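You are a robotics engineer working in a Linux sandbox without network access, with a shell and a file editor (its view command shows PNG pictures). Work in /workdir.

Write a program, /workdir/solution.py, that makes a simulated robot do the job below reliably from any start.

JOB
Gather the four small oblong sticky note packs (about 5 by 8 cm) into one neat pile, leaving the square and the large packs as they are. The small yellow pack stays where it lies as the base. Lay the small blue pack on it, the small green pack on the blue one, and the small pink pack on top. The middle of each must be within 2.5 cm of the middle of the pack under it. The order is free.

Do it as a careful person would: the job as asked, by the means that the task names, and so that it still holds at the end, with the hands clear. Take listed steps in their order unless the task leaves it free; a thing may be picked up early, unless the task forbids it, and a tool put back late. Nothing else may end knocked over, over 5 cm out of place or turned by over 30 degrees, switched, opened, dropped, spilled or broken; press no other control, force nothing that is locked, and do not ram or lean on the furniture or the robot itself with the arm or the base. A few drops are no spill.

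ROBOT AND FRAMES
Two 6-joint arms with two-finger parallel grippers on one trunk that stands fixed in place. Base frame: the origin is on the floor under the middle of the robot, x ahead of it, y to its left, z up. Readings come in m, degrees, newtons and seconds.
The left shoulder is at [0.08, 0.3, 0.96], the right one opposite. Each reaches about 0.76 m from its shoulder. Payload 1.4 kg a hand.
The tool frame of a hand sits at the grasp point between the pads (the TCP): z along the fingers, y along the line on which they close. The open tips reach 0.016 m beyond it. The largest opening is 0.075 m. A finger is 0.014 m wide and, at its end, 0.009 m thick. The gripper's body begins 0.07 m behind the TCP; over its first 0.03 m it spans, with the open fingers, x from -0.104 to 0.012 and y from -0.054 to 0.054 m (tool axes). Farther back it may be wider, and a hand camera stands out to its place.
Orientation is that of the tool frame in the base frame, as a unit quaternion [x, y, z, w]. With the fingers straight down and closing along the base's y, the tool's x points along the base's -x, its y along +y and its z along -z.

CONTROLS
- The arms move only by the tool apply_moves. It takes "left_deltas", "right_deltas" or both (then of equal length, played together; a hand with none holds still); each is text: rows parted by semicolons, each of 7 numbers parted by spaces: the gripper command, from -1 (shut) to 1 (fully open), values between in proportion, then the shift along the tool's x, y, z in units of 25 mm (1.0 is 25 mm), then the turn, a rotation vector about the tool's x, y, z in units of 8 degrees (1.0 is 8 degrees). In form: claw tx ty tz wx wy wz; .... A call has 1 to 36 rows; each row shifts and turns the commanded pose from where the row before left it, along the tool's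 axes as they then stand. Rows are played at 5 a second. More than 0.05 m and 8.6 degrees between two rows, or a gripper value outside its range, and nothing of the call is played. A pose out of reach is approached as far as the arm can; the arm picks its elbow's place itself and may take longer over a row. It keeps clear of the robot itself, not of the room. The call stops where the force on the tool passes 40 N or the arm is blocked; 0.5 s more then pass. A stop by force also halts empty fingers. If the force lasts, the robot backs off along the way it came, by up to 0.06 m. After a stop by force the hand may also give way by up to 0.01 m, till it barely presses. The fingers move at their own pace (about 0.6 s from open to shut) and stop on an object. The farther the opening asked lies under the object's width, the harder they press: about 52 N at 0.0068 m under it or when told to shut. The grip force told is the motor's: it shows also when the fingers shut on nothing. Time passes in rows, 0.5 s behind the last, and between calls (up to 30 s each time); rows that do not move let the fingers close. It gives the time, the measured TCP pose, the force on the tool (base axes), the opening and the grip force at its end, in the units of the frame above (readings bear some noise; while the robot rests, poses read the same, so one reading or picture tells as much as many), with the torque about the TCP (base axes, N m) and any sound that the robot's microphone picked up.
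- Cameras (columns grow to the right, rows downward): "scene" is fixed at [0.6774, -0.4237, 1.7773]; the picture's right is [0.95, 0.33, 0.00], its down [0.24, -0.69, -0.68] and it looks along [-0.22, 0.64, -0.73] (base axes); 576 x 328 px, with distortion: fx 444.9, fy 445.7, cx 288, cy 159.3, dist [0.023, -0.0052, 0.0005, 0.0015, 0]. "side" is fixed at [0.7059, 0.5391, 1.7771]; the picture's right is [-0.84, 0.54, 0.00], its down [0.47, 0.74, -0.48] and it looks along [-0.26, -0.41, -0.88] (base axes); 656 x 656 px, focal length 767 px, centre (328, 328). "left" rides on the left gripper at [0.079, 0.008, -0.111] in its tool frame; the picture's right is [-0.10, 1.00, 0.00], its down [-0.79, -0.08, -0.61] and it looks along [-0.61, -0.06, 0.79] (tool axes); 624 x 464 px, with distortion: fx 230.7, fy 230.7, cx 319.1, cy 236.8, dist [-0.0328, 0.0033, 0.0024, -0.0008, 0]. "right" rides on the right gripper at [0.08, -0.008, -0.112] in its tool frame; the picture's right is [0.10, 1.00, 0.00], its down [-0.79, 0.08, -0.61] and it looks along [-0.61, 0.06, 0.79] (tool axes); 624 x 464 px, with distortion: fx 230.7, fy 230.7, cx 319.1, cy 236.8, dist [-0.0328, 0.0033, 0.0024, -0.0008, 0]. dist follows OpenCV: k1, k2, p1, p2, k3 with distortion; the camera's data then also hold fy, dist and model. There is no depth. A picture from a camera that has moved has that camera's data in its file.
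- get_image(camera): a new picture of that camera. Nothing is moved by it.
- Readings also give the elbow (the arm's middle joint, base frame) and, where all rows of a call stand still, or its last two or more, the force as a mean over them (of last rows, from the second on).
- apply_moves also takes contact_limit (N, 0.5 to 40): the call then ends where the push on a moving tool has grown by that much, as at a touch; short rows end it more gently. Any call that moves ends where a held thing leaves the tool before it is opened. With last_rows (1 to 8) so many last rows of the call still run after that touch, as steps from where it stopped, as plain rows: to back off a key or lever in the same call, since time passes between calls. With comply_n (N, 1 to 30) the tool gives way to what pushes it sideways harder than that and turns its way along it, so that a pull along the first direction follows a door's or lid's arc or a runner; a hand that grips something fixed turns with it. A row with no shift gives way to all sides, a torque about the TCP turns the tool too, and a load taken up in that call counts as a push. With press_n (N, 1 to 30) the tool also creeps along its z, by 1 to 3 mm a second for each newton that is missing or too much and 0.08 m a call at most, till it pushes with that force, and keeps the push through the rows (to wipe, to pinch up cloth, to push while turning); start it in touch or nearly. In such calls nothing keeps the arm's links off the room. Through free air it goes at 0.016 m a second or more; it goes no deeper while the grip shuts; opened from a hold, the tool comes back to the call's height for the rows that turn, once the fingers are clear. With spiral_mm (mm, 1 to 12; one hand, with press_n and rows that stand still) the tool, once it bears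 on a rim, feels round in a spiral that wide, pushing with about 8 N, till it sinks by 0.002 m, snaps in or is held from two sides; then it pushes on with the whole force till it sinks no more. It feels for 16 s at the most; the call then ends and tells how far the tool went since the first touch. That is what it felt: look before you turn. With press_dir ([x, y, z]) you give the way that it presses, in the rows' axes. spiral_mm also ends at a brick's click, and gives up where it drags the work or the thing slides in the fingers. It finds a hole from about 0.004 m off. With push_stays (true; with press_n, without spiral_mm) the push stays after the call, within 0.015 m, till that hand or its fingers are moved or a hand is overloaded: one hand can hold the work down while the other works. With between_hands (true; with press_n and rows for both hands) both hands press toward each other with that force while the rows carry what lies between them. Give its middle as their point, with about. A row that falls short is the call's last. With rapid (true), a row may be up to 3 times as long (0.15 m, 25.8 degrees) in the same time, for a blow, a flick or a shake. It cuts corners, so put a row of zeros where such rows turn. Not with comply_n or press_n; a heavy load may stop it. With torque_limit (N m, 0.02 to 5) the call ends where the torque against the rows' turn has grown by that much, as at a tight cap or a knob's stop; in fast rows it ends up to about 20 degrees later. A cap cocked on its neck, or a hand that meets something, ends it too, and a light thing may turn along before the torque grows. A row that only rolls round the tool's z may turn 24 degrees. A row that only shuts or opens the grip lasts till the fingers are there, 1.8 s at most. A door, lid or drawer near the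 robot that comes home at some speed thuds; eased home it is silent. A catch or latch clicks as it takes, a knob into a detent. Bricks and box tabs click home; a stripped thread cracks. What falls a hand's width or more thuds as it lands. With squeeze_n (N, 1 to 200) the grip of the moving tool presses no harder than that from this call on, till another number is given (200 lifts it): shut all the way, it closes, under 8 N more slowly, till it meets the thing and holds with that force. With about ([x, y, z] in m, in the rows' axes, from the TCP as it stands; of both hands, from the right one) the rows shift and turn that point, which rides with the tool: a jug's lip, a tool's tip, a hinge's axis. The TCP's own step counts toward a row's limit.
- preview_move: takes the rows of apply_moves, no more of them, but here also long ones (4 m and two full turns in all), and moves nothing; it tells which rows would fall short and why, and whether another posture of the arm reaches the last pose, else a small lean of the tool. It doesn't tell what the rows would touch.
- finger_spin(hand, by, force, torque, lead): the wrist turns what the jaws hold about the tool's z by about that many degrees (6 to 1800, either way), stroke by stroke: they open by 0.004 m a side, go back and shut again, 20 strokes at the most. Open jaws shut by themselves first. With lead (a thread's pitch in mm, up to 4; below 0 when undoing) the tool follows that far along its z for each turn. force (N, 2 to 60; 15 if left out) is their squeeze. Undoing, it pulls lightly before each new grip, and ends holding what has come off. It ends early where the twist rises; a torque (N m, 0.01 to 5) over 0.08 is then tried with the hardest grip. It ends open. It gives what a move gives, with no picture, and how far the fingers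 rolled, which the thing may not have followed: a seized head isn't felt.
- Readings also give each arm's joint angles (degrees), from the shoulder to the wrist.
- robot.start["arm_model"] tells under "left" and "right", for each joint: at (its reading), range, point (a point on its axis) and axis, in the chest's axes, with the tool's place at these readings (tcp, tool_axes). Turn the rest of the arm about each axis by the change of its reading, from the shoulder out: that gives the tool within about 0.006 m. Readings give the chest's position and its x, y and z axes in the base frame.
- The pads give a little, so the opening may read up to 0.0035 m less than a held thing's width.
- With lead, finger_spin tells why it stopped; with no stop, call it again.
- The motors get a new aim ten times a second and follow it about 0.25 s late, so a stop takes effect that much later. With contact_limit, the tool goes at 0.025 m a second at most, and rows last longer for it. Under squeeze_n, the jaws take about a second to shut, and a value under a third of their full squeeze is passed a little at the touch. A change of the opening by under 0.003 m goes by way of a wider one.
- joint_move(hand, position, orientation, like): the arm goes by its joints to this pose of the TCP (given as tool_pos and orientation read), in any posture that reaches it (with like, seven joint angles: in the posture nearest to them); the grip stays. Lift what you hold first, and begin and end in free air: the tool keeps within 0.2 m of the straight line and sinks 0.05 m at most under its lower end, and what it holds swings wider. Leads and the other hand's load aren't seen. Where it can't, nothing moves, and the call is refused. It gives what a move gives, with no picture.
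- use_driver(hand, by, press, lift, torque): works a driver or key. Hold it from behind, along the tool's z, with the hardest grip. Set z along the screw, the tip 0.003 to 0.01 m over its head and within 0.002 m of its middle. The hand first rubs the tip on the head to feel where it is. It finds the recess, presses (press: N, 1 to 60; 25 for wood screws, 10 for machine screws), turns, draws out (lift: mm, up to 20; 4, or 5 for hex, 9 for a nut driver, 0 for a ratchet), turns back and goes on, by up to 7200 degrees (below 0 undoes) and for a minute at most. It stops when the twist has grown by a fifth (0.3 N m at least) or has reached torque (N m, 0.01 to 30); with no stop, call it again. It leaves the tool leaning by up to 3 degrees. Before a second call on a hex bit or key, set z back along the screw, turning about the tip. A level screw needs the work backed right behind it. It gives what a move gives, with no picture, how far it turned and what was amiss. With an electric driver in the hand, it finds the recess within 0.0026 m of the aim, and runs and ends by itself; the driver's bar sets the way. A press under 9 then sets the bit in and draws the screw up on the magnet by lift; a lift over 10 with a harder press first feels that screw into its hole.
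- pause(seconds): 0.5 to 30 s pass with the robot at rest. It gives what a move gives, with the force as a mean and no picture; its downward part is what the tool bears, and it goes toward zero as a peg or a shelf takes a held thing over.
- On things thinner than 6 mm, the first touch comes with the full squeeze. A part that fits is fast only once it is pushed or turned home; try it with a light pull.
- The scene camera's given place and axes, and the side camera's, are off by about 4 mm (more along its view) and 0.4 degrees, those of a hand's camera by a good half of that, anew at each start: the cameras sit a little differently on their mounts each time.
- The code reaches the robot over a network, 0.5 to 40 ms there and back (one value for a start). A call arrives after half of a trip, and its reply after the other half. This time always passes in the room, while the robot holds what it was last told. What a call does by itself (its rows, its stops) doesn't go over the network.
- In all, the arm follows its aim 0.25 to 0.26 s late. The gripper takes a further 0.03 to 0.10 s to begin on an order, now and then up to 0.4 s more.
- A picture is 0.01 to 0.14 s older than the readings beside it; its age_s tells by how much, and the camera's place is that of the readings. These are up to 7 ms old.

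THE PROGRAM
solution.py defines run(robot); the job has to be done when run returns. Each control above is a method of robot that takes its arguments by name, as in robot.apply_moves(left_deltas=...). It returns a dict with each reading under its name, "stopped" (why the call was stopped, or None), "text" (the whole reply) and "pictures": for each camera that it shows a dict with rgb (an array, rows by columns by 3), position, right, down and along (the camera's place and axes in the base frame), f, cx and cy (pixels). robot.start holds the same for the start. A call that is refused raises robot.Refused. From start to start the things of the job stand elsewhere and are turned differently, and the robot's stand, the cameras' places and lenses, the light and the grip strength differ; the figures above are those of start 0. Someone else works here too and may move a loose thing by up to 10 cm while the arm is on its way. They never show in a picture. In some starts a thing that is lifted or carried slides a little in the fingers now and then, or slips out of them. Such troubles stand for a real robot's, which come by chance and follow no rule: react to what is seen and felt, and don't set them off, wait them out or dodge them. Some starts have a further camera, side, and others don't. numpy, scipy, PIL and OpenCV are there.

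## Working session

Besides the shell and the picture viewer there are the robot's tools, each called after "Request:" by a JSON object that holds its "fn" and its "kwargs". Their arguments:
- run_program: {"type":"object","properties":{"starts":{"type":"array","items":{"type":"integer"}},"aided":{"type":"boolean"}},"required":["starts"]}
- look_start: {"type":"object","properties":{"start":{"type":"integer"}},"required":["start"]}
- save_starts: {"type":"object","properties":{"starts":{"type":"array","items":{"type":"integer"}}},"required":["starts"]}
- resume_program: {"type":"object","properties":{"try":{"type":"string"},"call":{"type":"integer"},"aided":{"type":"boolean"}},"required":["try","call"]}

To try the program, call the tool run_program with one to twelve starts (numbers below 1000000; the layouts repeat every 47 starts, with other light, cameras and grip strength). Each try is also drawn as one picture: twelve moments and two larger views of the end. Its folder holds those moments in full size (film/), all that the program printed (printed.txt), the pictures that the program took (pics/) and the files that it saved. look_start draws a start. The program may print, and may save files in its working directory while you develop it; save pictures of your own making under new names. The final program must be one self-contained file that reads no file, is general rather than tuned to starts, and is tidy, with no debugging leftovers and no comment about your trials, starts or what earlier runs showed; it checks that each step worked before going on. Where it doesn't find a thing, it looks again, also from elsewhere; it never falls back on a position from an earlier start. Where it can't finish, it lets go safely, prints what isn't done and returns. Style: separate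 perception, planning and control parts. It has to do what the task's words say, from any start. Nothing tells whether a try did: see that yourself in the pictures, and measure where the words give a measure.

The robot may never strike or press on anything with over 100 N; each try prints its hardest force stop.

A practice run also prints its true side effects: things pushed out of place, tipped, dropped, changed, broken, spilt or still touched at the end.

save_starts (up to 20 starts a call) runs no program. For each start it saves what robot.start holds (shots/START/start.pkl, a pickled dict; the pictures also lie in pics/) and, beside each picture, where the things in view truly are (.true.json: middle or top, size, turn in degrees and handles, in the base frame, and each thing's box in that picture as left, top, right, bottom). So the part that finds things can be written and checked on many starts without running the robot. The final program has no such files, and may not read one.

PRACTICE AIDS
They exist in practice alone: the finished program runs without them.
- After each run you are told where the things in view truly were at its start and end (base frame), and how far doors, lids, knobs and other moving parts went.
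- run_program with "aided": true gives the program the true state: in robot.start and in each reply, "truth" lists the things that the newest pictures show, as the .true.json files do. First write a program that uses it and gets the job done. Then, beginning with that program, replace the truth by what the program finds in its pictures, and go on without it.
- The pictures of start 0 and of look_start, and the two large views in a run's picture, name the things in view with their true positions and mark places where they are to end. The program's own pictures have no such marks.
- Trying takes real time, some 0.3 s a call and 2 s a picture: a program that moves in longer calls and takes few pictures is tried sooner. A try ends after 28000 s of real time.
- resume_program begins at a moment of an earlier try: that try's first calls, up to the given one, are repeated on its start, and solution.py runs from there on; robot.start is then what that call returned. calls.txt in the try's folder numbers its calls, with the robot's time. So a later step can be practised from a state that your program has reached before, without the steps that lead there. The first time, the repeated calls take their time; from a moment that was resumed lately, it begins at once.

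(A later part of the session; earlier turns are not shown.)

Request:
{"fn": "run_program", "kwargs": {"starts": [4700,5173,6117,7061,8005,9419,12243,23527,47031,70535,94039,141043], "aided": false}}

```text
start 4700: the program ran to its end; ended at 233 s after 94 calls; force stops 0; side effects: none; picture: runs/041_start4700/film.png
truly, at the start (base frame, m): small sticky note pack middle [0.531, 0.244, 0.925], turned 0.0 degrees; small sticky note pack middle [0.642, 0.382, 0.925], turned -82.0 degrees; small sticky note pack middle [0.546, 0.113, 0.925], turned -79.0 degrees; small sticky note pack middle [0.544, 0.385, 0.925], turned -90.0 degrees; bottle cap middle [0.545, 0.301, 0.826], turned -91.0 degrees; bottle cap middle [0.545, 0.238, 0.826], turned -89.0 degrees; bottle cap middle [0.545, 0.365, 0.826], turned -87.0 degrees; bottle cap middle [0.545, 0.174, 0.826], turned -94.0 degrees; bottle cap middle [0.597, 0.258, 0.826], turned -90.0 degrees; rice wine bottle middle [0.545, 0.301, 0.731], turned -91.0 degrees; bottle cap middle [0.597, 0.193, 0.826], turned -86.0 degrees; rice wine bottle middle [0.545, 0.238, 0.731], turned -89.0 degrees; rice wine bottle middle [0.545, 0.365, 0.731], turned -87.0 degrees; bottle cap middle [0.545, 0.111, 0.826], turned -85.0 degrees; rice wine bottle middle [0.545, 0.174, 0.731], turned -94.0 degrees; rice wine bottle middle [0.597, 0.258, 0.731], turned -90.0 degrees
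truly, at the end (base frame, m): small sticky note pack middle [0.646, 0.382, 0.935], turned -35.0 degrees; small sticky note pack middle [0.642, 0.382, 0.925], turned -82.0 degrees; small sticky note pack middle [0.645, 0.387, 0.945], turned -32.0 degrees; small sticky note pack middle [0.648, 0.389, 0.956], turned 152.0 degrees; extra large sticky note pack middle [0.585, 0.536, 0.925], turned -73.0 degrees; bottle cap middle [0.545, 0.301, 0.826], turned -91.0 degrees; large sticky note pack middle [0.577, 0.56, 0.935], turned -82.0 degrees; bottle cap middle [0.545, 0.238, 0.826], turned -89.0 degrees; large sticky note pack middle [0.737, 0.394, 0.925], turned -84.0 degrees; bottle cap middle [0.597, 0.258, 0.826], turned -90.0 degrees; large sticky note pack middle [0.743, 0.279, 0.935], turned -90.0 degrees; large sticky note pack middle [0.738, 0.272, 0.925], turned -85.0 degrees; face mask pouch middle [0.593, -0.296, 1.001], turned -98.0 degrees; square sticky note pack middle [0.691, 0.55, 0.925], turned -105.0 degrees; bottle cap middle [0.597, 0.193, 0.826], turned -86.0 degrees; bottle cap middle [0.545, 0.174, 0.826], turned -94.0 degrees
The four small packs are piled: yellow, blue, green, pink.

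start 5173: the program ran to its end; ended at 287 s after 134 calls; force stops 0; side effects: none; picture: runs/041_start5173/film.png
truly, at the start (base frame, m): small sticky note pack middle [0.607, 0.195, 0.925], turned 75.0 degrees; small sticky note pack middle [0.692, 0.332, 0.925], turned -82.0 degrees; small sticky note pack middle [0.576, 0.074, 0.925], turned 80.0 degrees; small sticky note pack middle [0.582, 0.339, 0.925], turned -67.0 degrees; bottle cap middle [0.595, 0.315, 0.826], turned -87.0 degrees; bottle cap middle [0.595, 0.251, 0.826], turned -91.0 degrees; bottle cap middle [0.595, 0.188, 0.826], turned -89.0 degrees; face mask pouch middle [0.636, -0.238, 1.003], turned -94.0 degrees; face mask pouch middle [0.643, -0.346, 1.001], turned -98.0 degrees; rice wine bottle middle [0.595, 0.315, 0.731], turned -87.0 degrees; rice wine bottle middle [0.595, 0.251, 0.731], turned -91.0 degrees; bottle cap middle [0.595, 0.124, 0.826], turned -94.0 degrees; bottle cap middle [0.647, 0.208, 0.826], turned -90.0 degrees; rice wine bottle middle [0.595, 0.188, 0.731], turned -89.0 degrees; bottle cap middle [0.647, 0.143, 0.826], turned -86.0 degrees; lid middle [0.61, 0.435, 0.722], turned -100.0 degrees
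truly, at the end (base frame, m): small sticky note pack middle [0.702, 0.334, 0.935], turned -10.0 degrees; small sticky note pack middle [0.693, 0.333, 0.925], turned -82.0 degrees; small sticky note pack middle [0.703, 0.335, 0.945], turned 178.0 degrees; small sticky note pack middle [0.701, 0.33, 0.956], turned -2.0 degrees; extra large sticky note pack middle [0.635, 0.486, 0.925], turned -73.0 degrees; large sticky note pack middle [0.627, 0.51, 0.935], turned -82.0 degrees; bottle cap middle [0.595, 0.251, 0.826], turned -91.0 degrees; face mask pouch middle [0.636, -0.238, 1.003], turned -94.0 degrees; face mask pouch middle [0.643, -0.346, 1.001], turned -98.0 degrees; bottle cap middle [0.595, 0.188, 0.826], turned -89.0 degrees; bottle cap middle [0.647, 0.208, 0.826], turned -90.0 degrees; large sticky note pack middle [0.787, 0.344, 0.925], turned -84.0 degrees; face mask pouch middle [0.687, -0.221, 0.998], turned -92.0 degrees; bottle cap middle [0.595, -0.066, 0.826], turned -86.0 degrees; bottle cap middle [0.595, 0.124, 0.826], turned -94.0 degrees; large sticky note pack middle [0.793, 0.229, 0.935], turned -90.0 degrees
The four small packs are piled: yellow, blue, green, pink.

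start 6117: the program ran to its end; ended at 221 s after 112 calls; force stops 0; side effects: none; picture: runs/041_start6117/film.png
truly, at the start (base frame, m): small sticky note pack middle [0.525, 0.197, 0.925], turned 109.0 degrees; small sticky note pack middle [0.572, 0.332, 0.925], turned 88.0 degrees; small sticky note pack middle [0.503, 0.074, 0.925], turned -160.0 degrees; small sticky note pack middle [0.494, 0.335, 0.925], turned -90.0 degrees; bottle cap middle [0.495, 0.315, 0.826], turned -87.0 degrees; bottle cap middle [0.495, 0.251, 0.826], turned -91.0 degrees; bottle cap middle [0.495, 0.188, 0.826], turned -89.0 degrees; face mask pouch middle [0.536, -0.238, 1.003], turned -94.0 degrees; face mask pouch middle [0.543, -0.346, 1.001], turned -98.0 degrees; rice wine bottle middle [0.495, 0.315, 0.731], turned -87.0 degrees; rice wine bottle middle [0.495, 0.251, 0.731], turned -91.0 degrees; bottle cap middle [0.495, 0.124, 0.826], turned -94.0 degrees; bottle cap middle [0.547, 0.208, 0.826], turned -90.0 degrees; rice wine bottle middle [0.495, 0.188, 0.731], turned -89.0 degrees; bottle cap middle [0.547, 0.143, 0.826], turned -86.0 degrees; lid middle [0.51, 0.435, 0.722], turned -100.0 degrees
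truly, at the end (base frame, m): small sticky note pack middle [0.57, 0.334, 0.935], turned -110.0 degrees; small sticky note pack middle [0.572, 0.332, 0.925], turned 88.0 degrees; small sticky note pack middle [0.574, 0.333, 0.945], turned -112.0 degrees; small sticky note pack middle [0.57, 0.331, 0.956], turned -113.0 degrees; extra large sticky note pack middle [0.535, 0.486, 0.925], turned -73.0 degrees; large sticky note pack middle [0.527, 0.51, 0.935], turned -82.0 degrees; bottle cap middle [0.495, 0.315, 0.826], turned -87.0 degrees; large sticky note pack middle [0.687, 0.344, 0.925], turned -84.0 degrees; bottle cap middle [0.495, 0.251, 0.826], turned -91.0 degrees; face mask pouch middle [0.536, -0.238, 1.003], turned -94.0 degrees; face mask pouch middle [0.543, -0.346, 1.001], turned -98.0 degrees; large sticky note pack middle [0.693, 0.229, 0.935], turned -90.0 degrees; large sticky note pack middle [0.688, 0.222, 0.925], turned -85.0 degrees; bottle cap middle [0.547, 0.208, 0.826], turned -90.0 degrees; bottle cap middle [0.495, 0.188, 0.826], turned -89.0 degrees; square sticky note pack middle [0.641, 0.5, 0.925], turned -105.0 degrees
The four small packs are piled: yellow, blue, green, pink.

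start 7061: the program ran to its end; ended at 231 s after 102 calls; force stops 0; side effects: none; picture: runs/041_start7061/film.png
truly, at the start (base frame, m): small sticky note pack middle [0.537, 0.183, 0.925], turned -126.0 degrees; small sticky note pack middle [0.592, 0.332, 0.925], turned -82.0 degrees; small sticky note pack middle [0.517, 0.078, 0.925], turned -90.0 degrees; small sticky note pack middle [0.494, 0.335, 0.925], turned -90.0 degrees; bottle cap middle [0.495, 0.315, 0.826], turned -87.0 degrees; bottle cap middle [0.495, 0.251, 0.826], turned -91.0 degrees; bottle cap middle [0.495, 0.188, 0.826], turned -89.0 degrees; face mask pouch middle [0.536, -0.238, 1.003], turned -94.0 degrees; face mask pouch middle [0.543, -0.346, 1.001], turned -98.0 degrees; rice wine bottle middle [0.495, 0.315, 0.731], turned -87.0 degrees; rice wine bottle middle [0.495, 0.251, 0.731], turned -91.0 degrees; bottle cap middle [0.495, 0.124, 0.826], turned -94.0 degrees; bottle cap middle [0.547, 0.208, 0.826], turned -90.0 degrees; rice wine bottle middle [0.495, 0.188, 0.731], turned -89.0 degrees; bottle cap middle [0.547, 0.143, 0.826], turned -86.0 degrees; face mask pouch middle [0.587, -0.221, 0.998], turned -92.0 degrees
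truly, at the end (base frame, m): small sticky note pack middle [0.602, 0.334, 0.935], turned 139.0 degrees; small sticky note pack middle [0.593, 0.332, 0.925], turned -82.0 degrees; small sticky note pack middle [0.6, 0.337, 0.945], turned -40.0 degrees; small sticky note pack middle [0.605, 0.337, 0.956], turned 141.0 degrees; extra large sticky note pack middle [0.535, 0.486, 0.925], turned -73.0 degrees; large sticky note pack middle [0.527, 0.51, 0.935], turned -82.0 degrees; large sticky note pack middle [0.687, 0.344, 0.925], turned -84.0 degrees; bottle cap middle [0.495, 0.251, 0.826], turned -91.0 degrees; large sticky note pack middle [0.693, 0.229, 0.935], turned -90.0 degrees; face mask pouch middle [0.536, -0.238, 1.003], turned -94.0 degrees; face mask pouch middle [0.543, -0.346, 1.001], turned -98.0 degrees; large sticky note pack middle [0.688, 0.222, 0.925], turned -85.0 degrees; square sticky note pack middle [0.641, 0.5, 0.925], turned -105.0 degrees; bottle cap middle [0.547, 0.208, 0.826], turned -90.0 degrees; bottle cap middle [0.495, 0.188, 0.826], turned -89.0 degrees; face mask pouch middle [0.587, -0.221, 0.998], turned -92.0 degrees
The four small packs are piled: yellow, blue, green, pink.

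start 8005: the program ran to its end; ended at 216 s after 95 calls; force stops 0; side effects: none; picture: runs/041_start8005/film.png
truly, at the start (base frame, m): small sticky note pack middle [0.609, 0.167, 0.925], turned -171.0 degrees; small sticky note pack middle [0.642, 0.332, 0.925], turned -82.0 degrees; small sticky note pack middle [0.534, 0.089, 0.925], turned 9.0 degrees; small sticky note pack middle [0.548, 0.349, 0.925], turned 86.0 degrees; bottle cap middle [0.545, 0.315, 0.826], turned -87.0 degrees; bottle cap middle [0.545, 0.251, 0.826], turned -91.0 degrees; bottle cap middle [0.545, 0.188, 0.826], turned -89.0 degrees; bottle cap middle [0.597, 0.208, 0.826], turned -90.0 degrees; rice wine bottle middle [0.545, 0.315, 0.731], turned -87.0 degrees; rice wine bottle middle [0.545, 0.251, 0.731], turned -91.0 degrees; bottle cap middle [0.545, 0.124, 0.826], turned -94.0 degrees; rice wine bottle middle [0.545, 0.188, 0.731], turned -89.0 degrees; bottle cap middle [0.597, 0.143, 0.826], turned -86.0 degrees; lid middle [0.56, 0.435, 0.722], turned -100.0 degrees; extra large sticky note pack middle [0.585, 0.486, 0.925], turned -73.0 degrees; large sticky note pack middle [0.577, 0.51, 0.935], turned -82.0 degrees
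truly, at the end (base frame, m): small sticky note pack middle [0.649, 0.338, 0.935], turned 147.0 degrees; small sticky note pack middle [0.642, 0.332, 0.925], turned -82.0 degrees; small sticky note pack middle [0.648, 0.34, 0.945], turned -24.0 degrees; small sticky note pack middle [0.653, 0.332, 0.956], turned -25.0 degrees; extra large sticky note pack middle [0.585, 0.486, 0.925], turned -73.0 degrees; large sticky note pack middle [0.577, 0.51, 0.935], turned -82.0 degrees; bottle cap middle [0.545, 0.315, 0.826], turned -87.0 degrees; bottle cap middle [0.545, 0.251, 0.826], turned -91.0 degrees; bottle cap middle [0.545, 0.188, 0.826], turned -89.0 degrees; large sticky note pack middle [0.737, 0.344, 0.925], turned -84.0 degrees; bottle cap middle [0.597, 0.208, 0.826], turned -90.0 degrees; large sticky note pack middle [0.743, 0.229, 0.935], turned -90.0 degrees; large sticky note pack middle [0.738, 0.222, 0.925], turned -85.0 degrees; square sticky note pack middle [0.691, 0.5, 0.925], turned -105.0 degrees; face mask pouch middle [0.586, -0.238, 1.003], turned -94.0 degrees; face mask pouch middle [0.593, -0.346, 1.001], turned -98.0 degrees
The four small packs are piled: yellow, blue, green, pink.

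start 9419: the program ran to its end; ended at 198 s after 92 calls; force stops 0; side effects: none; picture: runs/041_start9419/film.png
truly, at the start (base frame, m): small sticky note pack middle [0.515, 0.2, 0.925], turned 149.0 degrees; small sticky note pack middle [0.592, 0.332, 0.925], turned -82.0 degrees; small sticky note pack middle [0.498, 0.002, 0.925], turned -88.0 degrees; small sticky note pack middle [0.482, 0.333, 0.925], turned 34.0 degrees; bottle cap middle [0.495, 0.315, 0.826], turned -87.0 degrees; bottle cap middle [0.495, 0.251, 0.826], turned -91.0 degrees; bottle cap middle [0.495, 0.188, 0.826], turned -89.0 degrees; face mask pouch middle [0.536, -0.238, 1.003], turned -94.0 degrees; face mask pouch middle [0.543, -0.346, 1.001], turned -98.0 degrees; rice wine bottle middle [0.495, 0.315, 0.731], turned -87.0 degrees; rice wine bottle middle [0.495, 0.251, 0.731], turned -91.0 degrees; bottle cap middle [0.495, 0.124, 0.826], turned -94.0 degrees; bottle cap middle [0.547, 0.208, 0.826], turned -90.0 degrees; rice wine bottle middle [0.495, 0.188, 0.731], turned -89.0 degrees; bottle cap middle [0.547, 0.143, 0.826], turned -86.0 degrees; extra large sticky note pack middle [0.535, 0.486, 0.925], turned -73.0 degrees
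truly, at the end (base frame, m): small sticky note pack middle [0.596, 0.332, 0.935], turned 126.0 degrees; small sticky note pack middle [0.592, 0.332, 0.925], turned -82.0 degrees; small sticky note pack middle [0.597, 0.332, 0.945], turned -55.0 degrees; small sticky note pack middle [0.596, 0.329, 0.956], turned -48.0 degrees; extra large sticky note pack middle [0.535, 0.486, 0.925], turned -73.0 degrees; large sticky note pack middle [0.527, 0.51, 0.935], turned -82.0 degrees; large sticky note pack middle [0.687, 0.344, 0.925], turned -84.0 degrees; large sticky note pack middle [0.693, 0.229, 0.935], turned -90.0 degrees; large sticky note pack middle [0.688, 0.222, 0.925], turned -85.0 degrees; face mask pouch middle [0.536, -0.238, 1.003], turned -94.0 degrees; face mask pouch middle [0.543, -0.346, 1.001], turned -98.0 degrees; square sticky note pack middle [0.641, 0.5, 0.925], turned -105.0 degrees; bottle cap middle [0.547, 0.208, 0.826], turned -90.0 degrees; bottle cap middle [0.495, 0.188, 0.826], turned -89.0 degrees; bottle cap middle [0.547, 0.143, 0.826], turned -86.0 degrees; face mask pouch middle [0.587, -0.221, 0.998], turned -92.0 degrees
The four small packs are piled: yellow, blue, green, pink.

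start 12243: the program ran to its end; ended at 194 s after 92 calls; force stops 0; side effects: none; picture: runs/041_start12243/film.png
truly, at the start (base frame, m): small sticky note pack middle [0.494, 0.199, 0.925], turned -85.0 degrees; small sticky note pack middle [0.592, 0.332, 0.925], turned -82.0 degrees; small sticky note pack middle [0.538, 0.094, 0.925], turned 93.0 degrees; small sticky note pack middle [0.489, 0.338, 0.925], turned 146.0 degrees; bottle cap middle [0.495, 0.315, 0.826], turned -87.0 degrees; bottle cap middle [0.495, 0.251, 0.826], turned -91.0 degrees; bottle cap middle [0.495, 0.188, 0.826], turned -89.0 degrees; face mask pouch middle [0.536, -0.238, 1.003], turned -94.0 degrees; rice wine bottle middle [0.495, 0.315, 0.731], turned -87.0 degrees; face mask pouch middle [0.543, -0.346, 1.001], turned -98.0 degrees; rice wine bottle middle [0.495, 0.251, 0.731], turned -91.0 degrees; bottle cap middle [0.495, 0.124, 0.826], turned -94.0 degrees; bottle cap middle [0.547, 0.208, 0.826], turned -90.0 degrees; rice wine bottle middle [0.495, 0.188, 0.731], turned -89.0 degrees; bottle cap middle [0.547, 0.143, 0.826], turned -86.0 degrees; extra large sticky note pack middle [0.535, 0.486, 0.925], turned -73.0 degrees
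truly, at the end (base frame, m): small sticky note pack middle [0.597, 0.333, 0.935], turned -54.0 degrees; small sticky note pack middle [0.592, 0.332, 0.925], turned -82.0 degrees; small sticky note pack middle [0.6, 0.331, 0.945], turned 127.0 degrees; small sticky note pack middle [0.603, 0.336, 0.956], turned 129.0 degrees; extra large sticky note pack middle [0.535, 0.486, 0.925], turned -73.0 degrees; large sticky note pack middle [0.687, 0.344, 0.925], turned -84.0 degrees; large sticky note pack middle [0.527, 0.51, 0.935], turned -82.0 degrees; large sticky note pack middle [0.693, 0.229, 0.935], turned -90.0 degrees; large sticky note pack middle [0.688, 0.222, 0.925], turned -85.0 degrees; bottle cap middle [0.495, 0.251, 0.826], turned -91.0 degrees; face mask pouch middle [0.536, -0.238, 1.003], turned -94.0 degrees; face mask pouch middle [0.543, -0.346, 1.001], turned -98.0 degrees; square sticky note pack middle [0.641, 0.5, 0.925], turned -105.0 degrees; bottle cap middle [0.547, 0.208, 0.826], turned -90.0 degrees; bottle cap middle [0.495, 0.188, 0.826], turned -89.0 degrees; face mask pouch middle [0.587, -0.221, 0.998], turned -92.0 degrees
The four small packs are piled: yellow, blue, green, pink.

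start 23527: the program ran to its end; ended at 216 s after 90 calls; force stops 0; side effects: none; picture: runs/041_start23527/film.png
truly, at the start (base frame, m): small sticky note pack middle [0.522, -0.256, 0.925], turned 80.0 degrees; small sticky note pack middle [0.689, -0.219, 0.925], turned -127.0 degrees; small sticky note pack middle [0.488, -0.364, 0.925], turned -36.0 degrees; small sticky note pack middle [0.608, -0.142, 0.925], turned 83.0 degrees; bottle cap middle [0.384, -0.387, 0.826], turned -135.0 degrees; bottle cap middle [0.473, -0.297, 0.826], turned -139.0 degrees; bottle cap middle [0.339, -0.432, 0.826], turned -131.0 degrees; bottle cap middle [0.478, -0.366, 0.826], turned -135.0 degrees; bottle cap middle [0.518, -0.252, 0.826], turned -134.0 degrees; rice wine bottle middle [0.429, -0.342, 0.731], turned -130.0 degrees; rice wine bottle middle [0.384, -0.387, 0.731], turned -135.0 degrees; bottle cap middle [0.524, -0.321, 0.826], turned -131.0 degrees; rice wine bottle middle [0.473, -0.297, 0.731], turned -139.0 degrees; rice wine bottle middle [0.339, -0.432, 0.731], turned -131.0 degrees; square sticky note pack middle [0.427, -0.471, 0.925], turned -138.0 degrees; bottle cap middle [0.563, -0.208, 0.826], turned -136.0 degrees
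truly, at the end (base frame, m): small sticky note pack middle [0.692, -0.22, 0.935], turned 23.0 degrees; small sticky note pack middle [0.689, -0.219, 0.925], turned -127.0 degrees; small sticky note pack middle [0.689, -0.219, 0.945], turned 20.0 degrees; small sticky note pack middle [0.692, -0.218, 0.956], turned 19.0 degrees; bottle cap middle [0.518, -0.252, 0.826], turned -134.0 degrees; bottle cap middle [0.563, -0.208, 0.826], turned -136.0 degrees; bottle cap middle [0.473, -0.297, 0.826], turned -139.0 degrees; bottle cap middle [0.569, -0.275, 0.826], turned -135.0 degrees; bottle cap middle [0.524, -0.321, 0.826], turned -131.0 degrees; large sticky note pack middle [0.688, -0.363, 0.935], turned -135.0 degrees; large sticky note pack middle [0.679, -0.365, 0.925], turned -130.0 degrees; large sticky note pack middle [0.589, -0.463, 0.936], turned -139.0 degrees; bottle cap middle [0.608, -0.163, 0.826], turned -132.0 degrees; bottle cap middle [0.478, -0.366, 0.826], turned -135.0 degrees; large sticky note pack middle [0.582, -0.458, 0.925], turned -138.0 degrees; square sticky note pack middle [0.427, -0.471, 0.925], turned -138.0 degrees
The four small packs are piled: yellow, blue, green, pink.

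start 47031: the program ran to its end; ended at 213 s after 100 calls; force stops 0; side effects: none; picture: runs/041_start47031/film.png
truly, at the start (base frame, m): small sticky note pack middle [0.476, 0.198, 0.925], turned 177.0 degrees; small sticky note pack middle [0.592, 0.332, 0.925], turned -82.0 degrees; small sticky note pack middle [0.51, 0.098, 0.925], turned -39.0 degrees; small sticky note pack middle [0.484, 0.324, 0.925], turned 67.0 degrees; bottle cap middle [0.495, 0.315, 0.826], turned -87.0 degrees; bottle cap middle [0.495, 0.251, 0.826], turned -91.0 degrees; bottle cap middle [0.495, 0.188, 0.826], turned -89.0 degrees; face mask pouch middle [0.536, -0.238, 1.003], turned -94.0 degrees; face mask pouch middle [0.543, -0.346, 1.001], turned -98.0 degrees; rice wine bottle middle [0.495, 0.315, 0.731], turned -87.0 degrees; rice wine bottle middle [0.495, 0.251, 0.731], turned -91.0 degrees; bottle cap middle [0.495, 0.124, 0.826], turned -94.0 degrees; bottle cap middle [0.547, 0.208, 0.826], turned -90.0 degrees; rice wine bottle middle [0.495, 0.188, 0.731], turned -89.0 degrees; bottle cap middle [0.547, 0.143, 0.826], turned -86.0 degrees; lid middle [0.51, 0.435, 0.722], turned -100.0 degrees
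truly, at the end (base frame, m): small sticky note pack middle [0.604, 0.336, 0.935], turned 137.0 degrees; small sticky note pack middle [0.592, 0.332, 0.925], turned -82.0 degrees; small sticky note pack middle [0.601, 0.336, 0.945], turned -41.0 degrees; small sticky note pack middle [0.601, 0.332, 0.956], turned -40.0 degrees; extra large sticky note pack middle [0.535, 0.486, 0.925], turned -73.0 degrees; large sticky note pack middle [0.527, 0.51, 0.935], turned -82.0 degrees; bottle cap middle [0.495, 0.315, 0.826], turned -87.0 degrees; large sticky note pack middle [0.687, 0.344, 0.925], turned -84.0 degrees; bottle cap middle [0.495, 0.251, 0.826], turned -91.0 degrees; face mask pouch middle [0.536, -0.238, 1.003], turned -94.0 degrees; large sticky note pack middle [0.693, 0.229, 0.935], turned -90.0 degrees; face mask pouch middle [0.543, -0.346, 1.001], turned -98.0 degrees; large sticky note pack middle [0.688, 0.222, 0.925], turned -85.0 degrees; bottle cap middle [0.547, 0.208, 0.826], turned -90.0 degrees; bottle cap middle [0.495, 0.188, 0.826], turned -89.0 degrees; square sticky note pack middle [0.641, 0.5, 0.925], turned -105.0 degrees
The four small packs are piled: yellow, blue, green, pink.

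start 70535: the program ran to its end; ended at 159 s after 99 calls; force stops 0; side effects: none; picture: runs/041_start70535/film.png
truly, at the start (base frame, m): small sticky note pack middle [0.511, 0.175, 0.925], turned -159.0 degrees; small sticky note pack middle [0.573, 0.34, 0.925], turned 47.0 degrees; small sticky note pack middle [0.482, 0.064, 0.925], turned -178.0 degrees; small sticky note pack middle [0.477, 0.32, 0.925], turned 96.0 degrees; bottle cap middle [0.495, 0.315, 0.826], turned -87.0 degrees; bottle cap middle [0.495, 0.251, 0.826], turned -91.0 degrees; bottle cap middle [0.495, 0.188, 0.826], turned -89.0 degrees; face mask pouch middle [0.536, -0.238, 1.003], turned -94.0 degrees; face mask pouch middle [0.543, -0.346, 1.001], turned -98.0 degrees; rice wine bottle middle [0.495, 0.315, 0.731], turned -87.0 degrees; rice wine bottle middle [0.495, 0.251, 0.731], turned -91.0 degrees; bottle cap middle [0.495, 0.124, 0.826], turned -94.0 degrees; bottle cap middle [0.547, 0.208, 0.826], turned -90.0 degrees; rice wine bottle middle [0.495, 0.188, 0.731], turned -89.0 degrees; bottle cap middle [0.547, 0.143, 0.826], turned -86.0 degrees; face mask pouch middle [0.587, -0.221, 0.998], turned -92.0 degrees
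truly, at the end (base frame, m): small sticky note pack middle [0.57, 0.343, 0.935], turned -132.0 degrees; small sticky note pack middle [0.573, 0.34, 0.925], turned 47.0 degrees; small sticky note pack middle [0.57, 0.345, 0.945], turned -132.0 degrees; small sticky note pack middle [0.57, 0.342, 0.956], turned 47.0 degrees; extra large sticky note pack middle [0.535, 0.486, 0.925], turned -73.0 degrees; large sticky note pack middle [0.527, 0.51, 0.935], turned -82.0 degrees; large sticky note pack middle [0.687, 0.344, 0.925], turned -84.0 degrees; bottle cap middle [0.495, 0.251, 0.826], turned -91.0 degrees; face mask pouch middle [0.536, -0.238, 1.003], turned -94.0 degrees; face mask pouch middle [0.543, -0.346, 1.001], turned -98.0 degrees; large sticky note pack middle [0.693, 0.229, 0.935], turned -90.0 degrees; square sticky note pack middle [0.641, 0.5, 0.925], turned -105.0 degrees; large sticky note pack middle [0.688, 0.222, 0.925], turned -85.0 degrees; bottle cap middle [0.547, 0.208, 0.826], turned -90.0 degrees; bottle cap middle [0.495, 0.188, 0.826], turned -89.0 degrees; face mask pouch middle [0.587, -0.221, 0.998], turned -92.0 degrees
The four small packs are piled: yellow, blue, green, pink.

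start 94039: the program ran to its end; ended at 382 s after 205 calls; force stops 0; side effects: none; picture: runs/041_start94039/film.png
truly, at the start (base frame, m): small sticky note pack middle [0.589, 0.195, 0.925], turned -100.0 degrees; small sticky note pack middle [0.623, 0.336, 0.925], turned 98.0 degrees; small sticky note pack middle [0.539, 0.024, 0.925], turned 96.0 degrees; small sticky note pack middle [0.544, 0.335, 0.925], turned -90.0 degrees; bottle cap middle [0.545, 0.315, 0.826], turned -87.0 degrees; bottle cap middle [0.545, 0.251, 0.826], turned -91.0 degrees; bottle cap middle [0.545, 0.188, 0.826], turned -89.0 degrees; rice wine bottle middle [0.545, 0.315, 0.731], turned -87.0 degrees; bottle cap middle [0.597, 0.208, 0.826], turned -90.0 degrees; rice wine bottle middle [0.545, 0.251, 0.731], turned -91.0 degrees; bottle cap middle [0.545, 0.124, 0.826], turned -94.0 degrees; rice wine bottle middle [0.545, 0.188, 0.731], turned -89.0 degrees; bottle cap middle [0.597, 0.143, 0.826], turned -86.0 degrees; lid middle [0.56, 0.435, 0.722], turned -100.0 degrees; extra large sticky note pack middle [0.585, 0.486, 0.925], turned -73.0 degrees; large sticky note pack middle [0.577, 0.51, 0.935], turned -82.0 degrees
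truly, at the end (base frame, m): small sticky note pack middle [0.62, 0.333, 0.935], turned -49.0 degrees; small sticky note pack middle [0.623, 0.335, 0.925], turned 98.0 degrees; small sticky note pack middle [0.627, 0.329, 0.945], turned 136.0 degrees; small sticky note pack middle [0.623, 0.329, 0.956], turned -45.0 degrees; extra large sticky note pack middle [0.585, 0.486, 0.925], turned -73.0 degrees; large sticky note pack middle [0.577, 0.51, 0.935], turned -82.0 degrees; bottle cap middle [0.545, 0.315, 0.826], turned -87.0 degrees; bottle cap middle [0.545, 0.251, 0.826], turned -91.0 degrees; large sticky note pack middle [0.737, 0.344, 0.925], turned -84.0 degrees; bottle cap middle [0.545, 0.188, 0.826], turned -89.0 degrees; bottle cap middle [0.597, 0.208, 0.826], turned -90.0 degrees; large sticky note pack middle [0.743, 0.229, 0.935], turned -90.0 degrees; large sticky note pack middle [0.738, 0.222, 0.925], turned -85.0 degrees; square sticky note pack middle [0.691, 0.5, 0.925], turned -105.0 degrees; face mask pouch middle [0.586, -0.238, 1.003], turned -94.0 degrees; face mask pouch middle [0.593, -0.346, 1.001], turned -98.0 degrees
The four small packs are piled: yellow, blue, green, pink.

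start 141043: the program ran to its end; ended at 198 s after 87 calls; force stops 0; side effects: none; picture: runs/041_start141043/film.png
truly, at the start (base frame, m): small sticky note pack middle [0.552, 0.179, 0.925], turned 14.0 degrees; small sticky note pack middle [0.627, 0.324, 0.925], turned -46.0 degrees; small sticky note pack middle [0.603, 0.077, 0.925], turned 27.0 degrees; small sticky note pack middle [0.524, 0.322, 0.925], turned -77.0 degrees; bottle cap middle [0.545, 0.251, 0.826], turned -91.0 degrees; bottle cap middle [0.545, 0.188, 0.826], turned -89.0 degrees; rice wine bottle middle [0.545, 0.315, 0.731], turned -87.0 degrees; face mask pouch middle [0.586, -0.238, 1.003], turned -94.0 degrees; rice wine bottle middle [0.545, 0.251, 0.731], turned -91.0 degrees; face mask pouch middle [0.593, -0.346, 1.001], turned -98.0 degrees; bottle cap middle [0.545, 0.124, 0.826], turned -94.0 degrees; bottle cap middle [0.597, 0.208, 0.826], turned -90.0 degrees; rice wine bottle middle [0.545, 0.188, 0.731], turned -89.0 degrees; bottle cap middle [0.597, 0.143, 0.826], turned -86.0 degrees; large sticky note pack middle [0.577, 0.51, 0.935], turned -82.0 degrees; extra large sticky note pack middle [0.585, 0.486, 0.925], turned -73.0 degrees
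truly, at the end (base frame, m): small sticky note pack middle [0.631, 0.33, 0.935], turned -39.0 degrees; small sticky note pack middle [0.627, 0.324, 0.925], turned -46.0 degrees; small sticky note pack middle [0.63, 0.33, 0.945], turned -34.0 degrees; small sticky note pack middle [0.631, 0.325, 0.956], turned -34.0 degrees; extra large sticky note pack middle [0.585, 0.486, 0.925], turned -73.0 degrees; large sticky note pack middle [0.577, 0.51, 0.935], turned -82.0 degrees; bottle cap middle [0.545, 0.251, 0.826], turned -91.0 degrees; large sticky note pack middle [0.737, 0.344, 0.925], turned -84.0 degrees; bottle cap middle [0.545, 0.188, 0.826], turned -89.0 degrees; bottle cap middle [0.597, 0.208, 0.826], turned -90.0 degrees; large sticky note pack middle [0.743, 0.229, 0.935], turned -90.0 degrees; large sticky note pack middle [0.738, 0.222, 0.925], turned -85.0 degrees; square sticky note pack middle [0.691, 0.5, 0.925], turned -105.0 degrees; face mask pouch middle [0.586, -0.238, 1.003], turned -94.0 degrees; face mask pouch middle [0.593, -0.346, 1.001], turned -98.0 degrees; bottle cap middle [0.597, 0.143, 0.826], turned -86.0 degrees
The four small packs are piled: yellow, blue, green, pink.
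```

```bash
cd /workdir && cat > chk2.py <<'E'
import numpy as np
R={4700:[(.646,.382,-35),(.642,.382,-82),(.645,.387,-32),(.648,.389,152),(.642,.382)],
5173:[(.702,.334,-10),(.693,.333,-82),(.703,.335,178),(.701,.33,-2),(.692,.332)],
6117:[(.57,.334,-110),(.572,.332,88),(.574,.333,-112),(.57,.331,-113),(.572,.332)],
7061:[(.602,.334,139),(.593,.332,-82),(.6,.337,-40),(.605,.337,141),(.592,.332)],
8005:[(.649,.338,147),(.642,.332,-82),(.648,.34,-24),(.653,.332,-25),(.642,.332)],
9419:[(.596,.332,126),(.592,.332,-82),(.597,.332,-55),(.596,.329,-48),(.592,.332)],
12243:[(.597,.333,-54),(.592,.332,-82),(.6,.331,127),(.603,.336,129),(.592,.332)],
23527:[(.692,-.22,23),(.689,-.219,-127),(.689,-.219,20),(.692,-.218,19),(.689,-.219)],
47031:[(.604,.336,137),(.592,.332,-82),(.601,.336,-41),(.601,.332,-40),(.592,.332)],
70535:[(.57,.343,-132),(.573,.34,47),(.57,.345,-132),(.57,.342,47),(.573,.34)],
94039:[(.62,.333,-49),(.623,.335,98),(.627,.329,136),(.623,.329,-45),(.623,.336)],
141043:[(.631,.33,-39),(.627,.324,-46),(.63,.33,-34),(.631,.325,-34),(.627,.324)]}
f=lambda a:abs((a+90)%180-90)
for k,(b,y,g,p,y0) in R.items():
    d=lambda u,v:1000*np.hypot(u[0]-v[0],u[1]-v[1])
    print(k,'mm b/y %.0f g/b %.0f p/g %.0f  yellow moved %.0f'%(d(b,y),d(g,b),d(p,g),d(y,y0)),' deg',f(b[2]-y[2]),f(g[2]-b[2]),f(p[2]-g[2]))
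E
python3 chk2.py
cat > sheet_final.py <<'E'
import sys,glob,cv2,numpy as np,os
def sheet(runs,out,cols,w):
    rows=[]
    h=int(w*0.744)
    for r in runs:
        fs=[f for f in sorted(glob.glob(f'runs/{r}/pics/*.png')) if not os.path.basename(f).startswith('000') and ('left' in f or 'right' in f)]
        ims=[]
        for i,f in enumerate(fs):
            im=cv2.resize(cv2.imread(f),(w,h),interpolation=cv2.INTER_AREA)
            cv2.putText(im,(r.split('start')[1]+':' if i==0 else '')+os.path.basename(f)[:3],(2,11),0,0.4,(255,255,255),1)
            ims.append(im)
        while len(ims)%cols: ims.append(np.zeros_like(ims[0]))
        for k in range(0,len(ims),cols): rows.append(np.hstack(ims[k:k+cols]))
        rows.append(np.full((4,cols*w,3),255,np.uint8))
    cv2.imwrite(out,np.vstack(rows))
if __name__=='__main__':
    sheet(sys.argv[4:],sys.argv[1],int(sys.argv[2]),int(sys.argv[3]))
E
python3 sheet_final.py sheet_94039.png 8 200 041_start94039
for d in runs/040_* runs/041_*; do echo -n "$d $(grep -c get_image $d/calls.txt); "; done
```

```text
4700 mm b/y 4 g/b 5 p/g 4  yellow moved 0  deg 47 3 4
5173 mm b/y 9 g/b 1 p/g 5  yellow moved 1  deg 72 8 0
6117 mm b/y 3 g/b 4 p/g 4  yellow moved 0  deg 18 2 1
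7061 mm b/y 9 g/b 4 p/g 5  yellow moved 1  deg 41 1 1
8005 mm b/y 9 g/b 2 p/g 9  yellow moved 0  deg 49 9 1
9419 mm b/y 4 g/b 1 p/g 3  yellow moved 0  deg 28 1 7
12243 mm b/y 5 g/b 4 p/g 6  yellow moved 0  deg 28 1 2
23527 mm b/y 3 g/b 3 p/g 3  yellow moved 0  deg 30 3 1
47031 mm b/y 13 g/b 3 p/g 4  yellow moved 0  deg 39 2 1
70535 mm b/y 4 g/b 2 p/g 3  yellow moved 0  deg 1 0 1
94039 mm b/y 4 g/b 8 p/g 4  yellow moved 1  deg 33 5 1
141043 mm b/y 7 g/b 1 p/g 5  yellow moved 0  deg 7 5 0
runs/040_start401 16; runs/040_start405 16; runs/040_start409 17; runs/040_start413 22; runs/040_start417 17; runs/040_start421 22; runs/040_start425 19; runs/040_start429 17; runs/040_start433 17; runs/040_start437 16; runs/040_start441 17; runs/040_start445 21; runs/041_start12243 16; runs/041_start141043 16; runs/041_start23527 16; runs/041_start4700 16; runs/041_start47031 16; runs/041_start5173 22; runs/041_start6117 19; runs/041_start70535 16; runs/041_start7061 16; runs/041_start8005 16; runs/041_start94039 34; runs/041_start9419 16; 
```

View /workdir/sheet_94039.png

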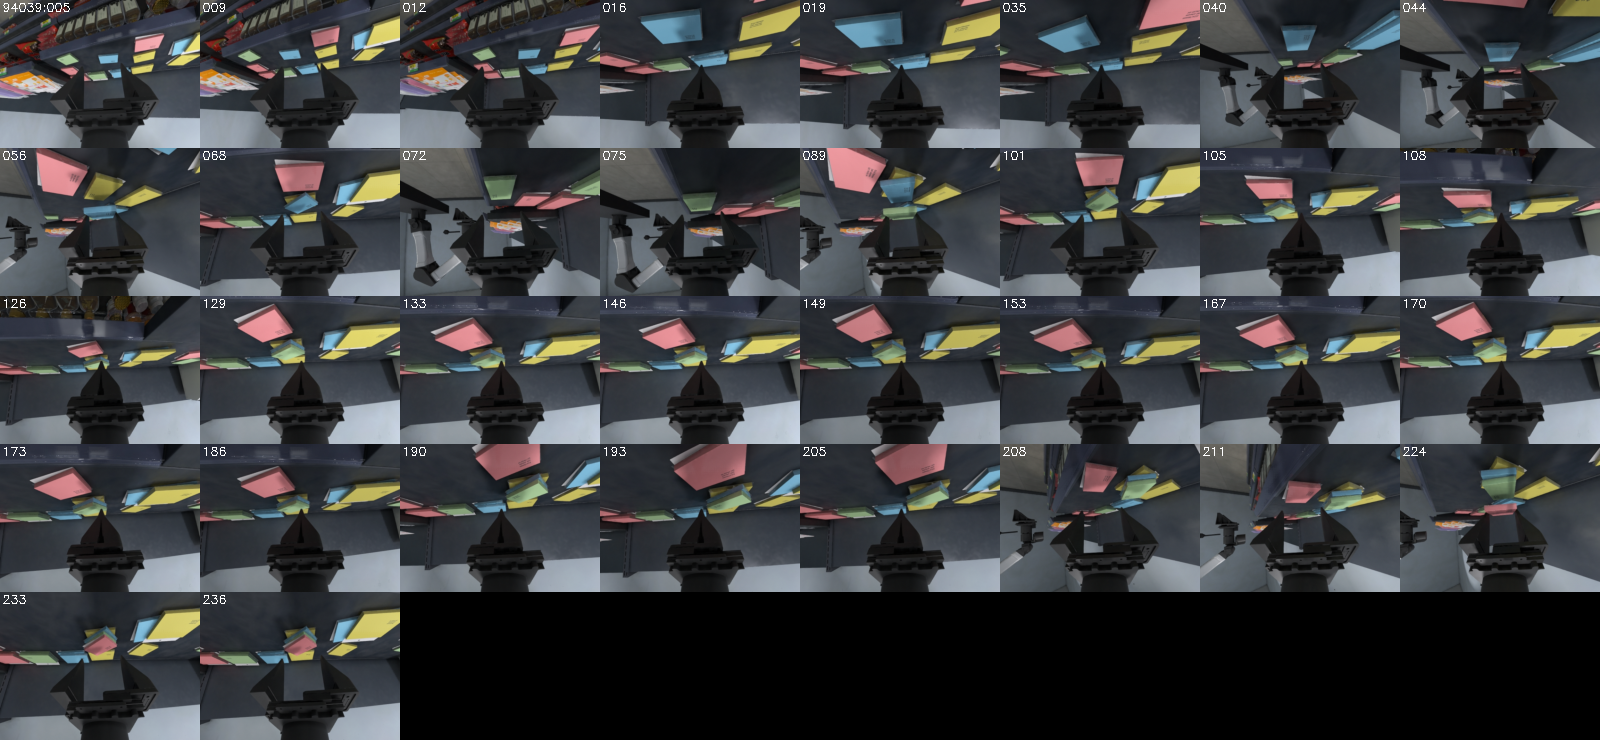

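```bash
cd /workdir && python3 sheet_final.py sheet_a.png 11 170 040_start413 040_start421 040_start425 && python3 sheet_final.py sheet_b.png 11 170 040_start445 041_start5173 041_start6117 && python3 sheet_final.py sheet_c.png 9 170 040_start409 040_start417 040_start429 040_start433 040_start441
```

```text
(no output)
```

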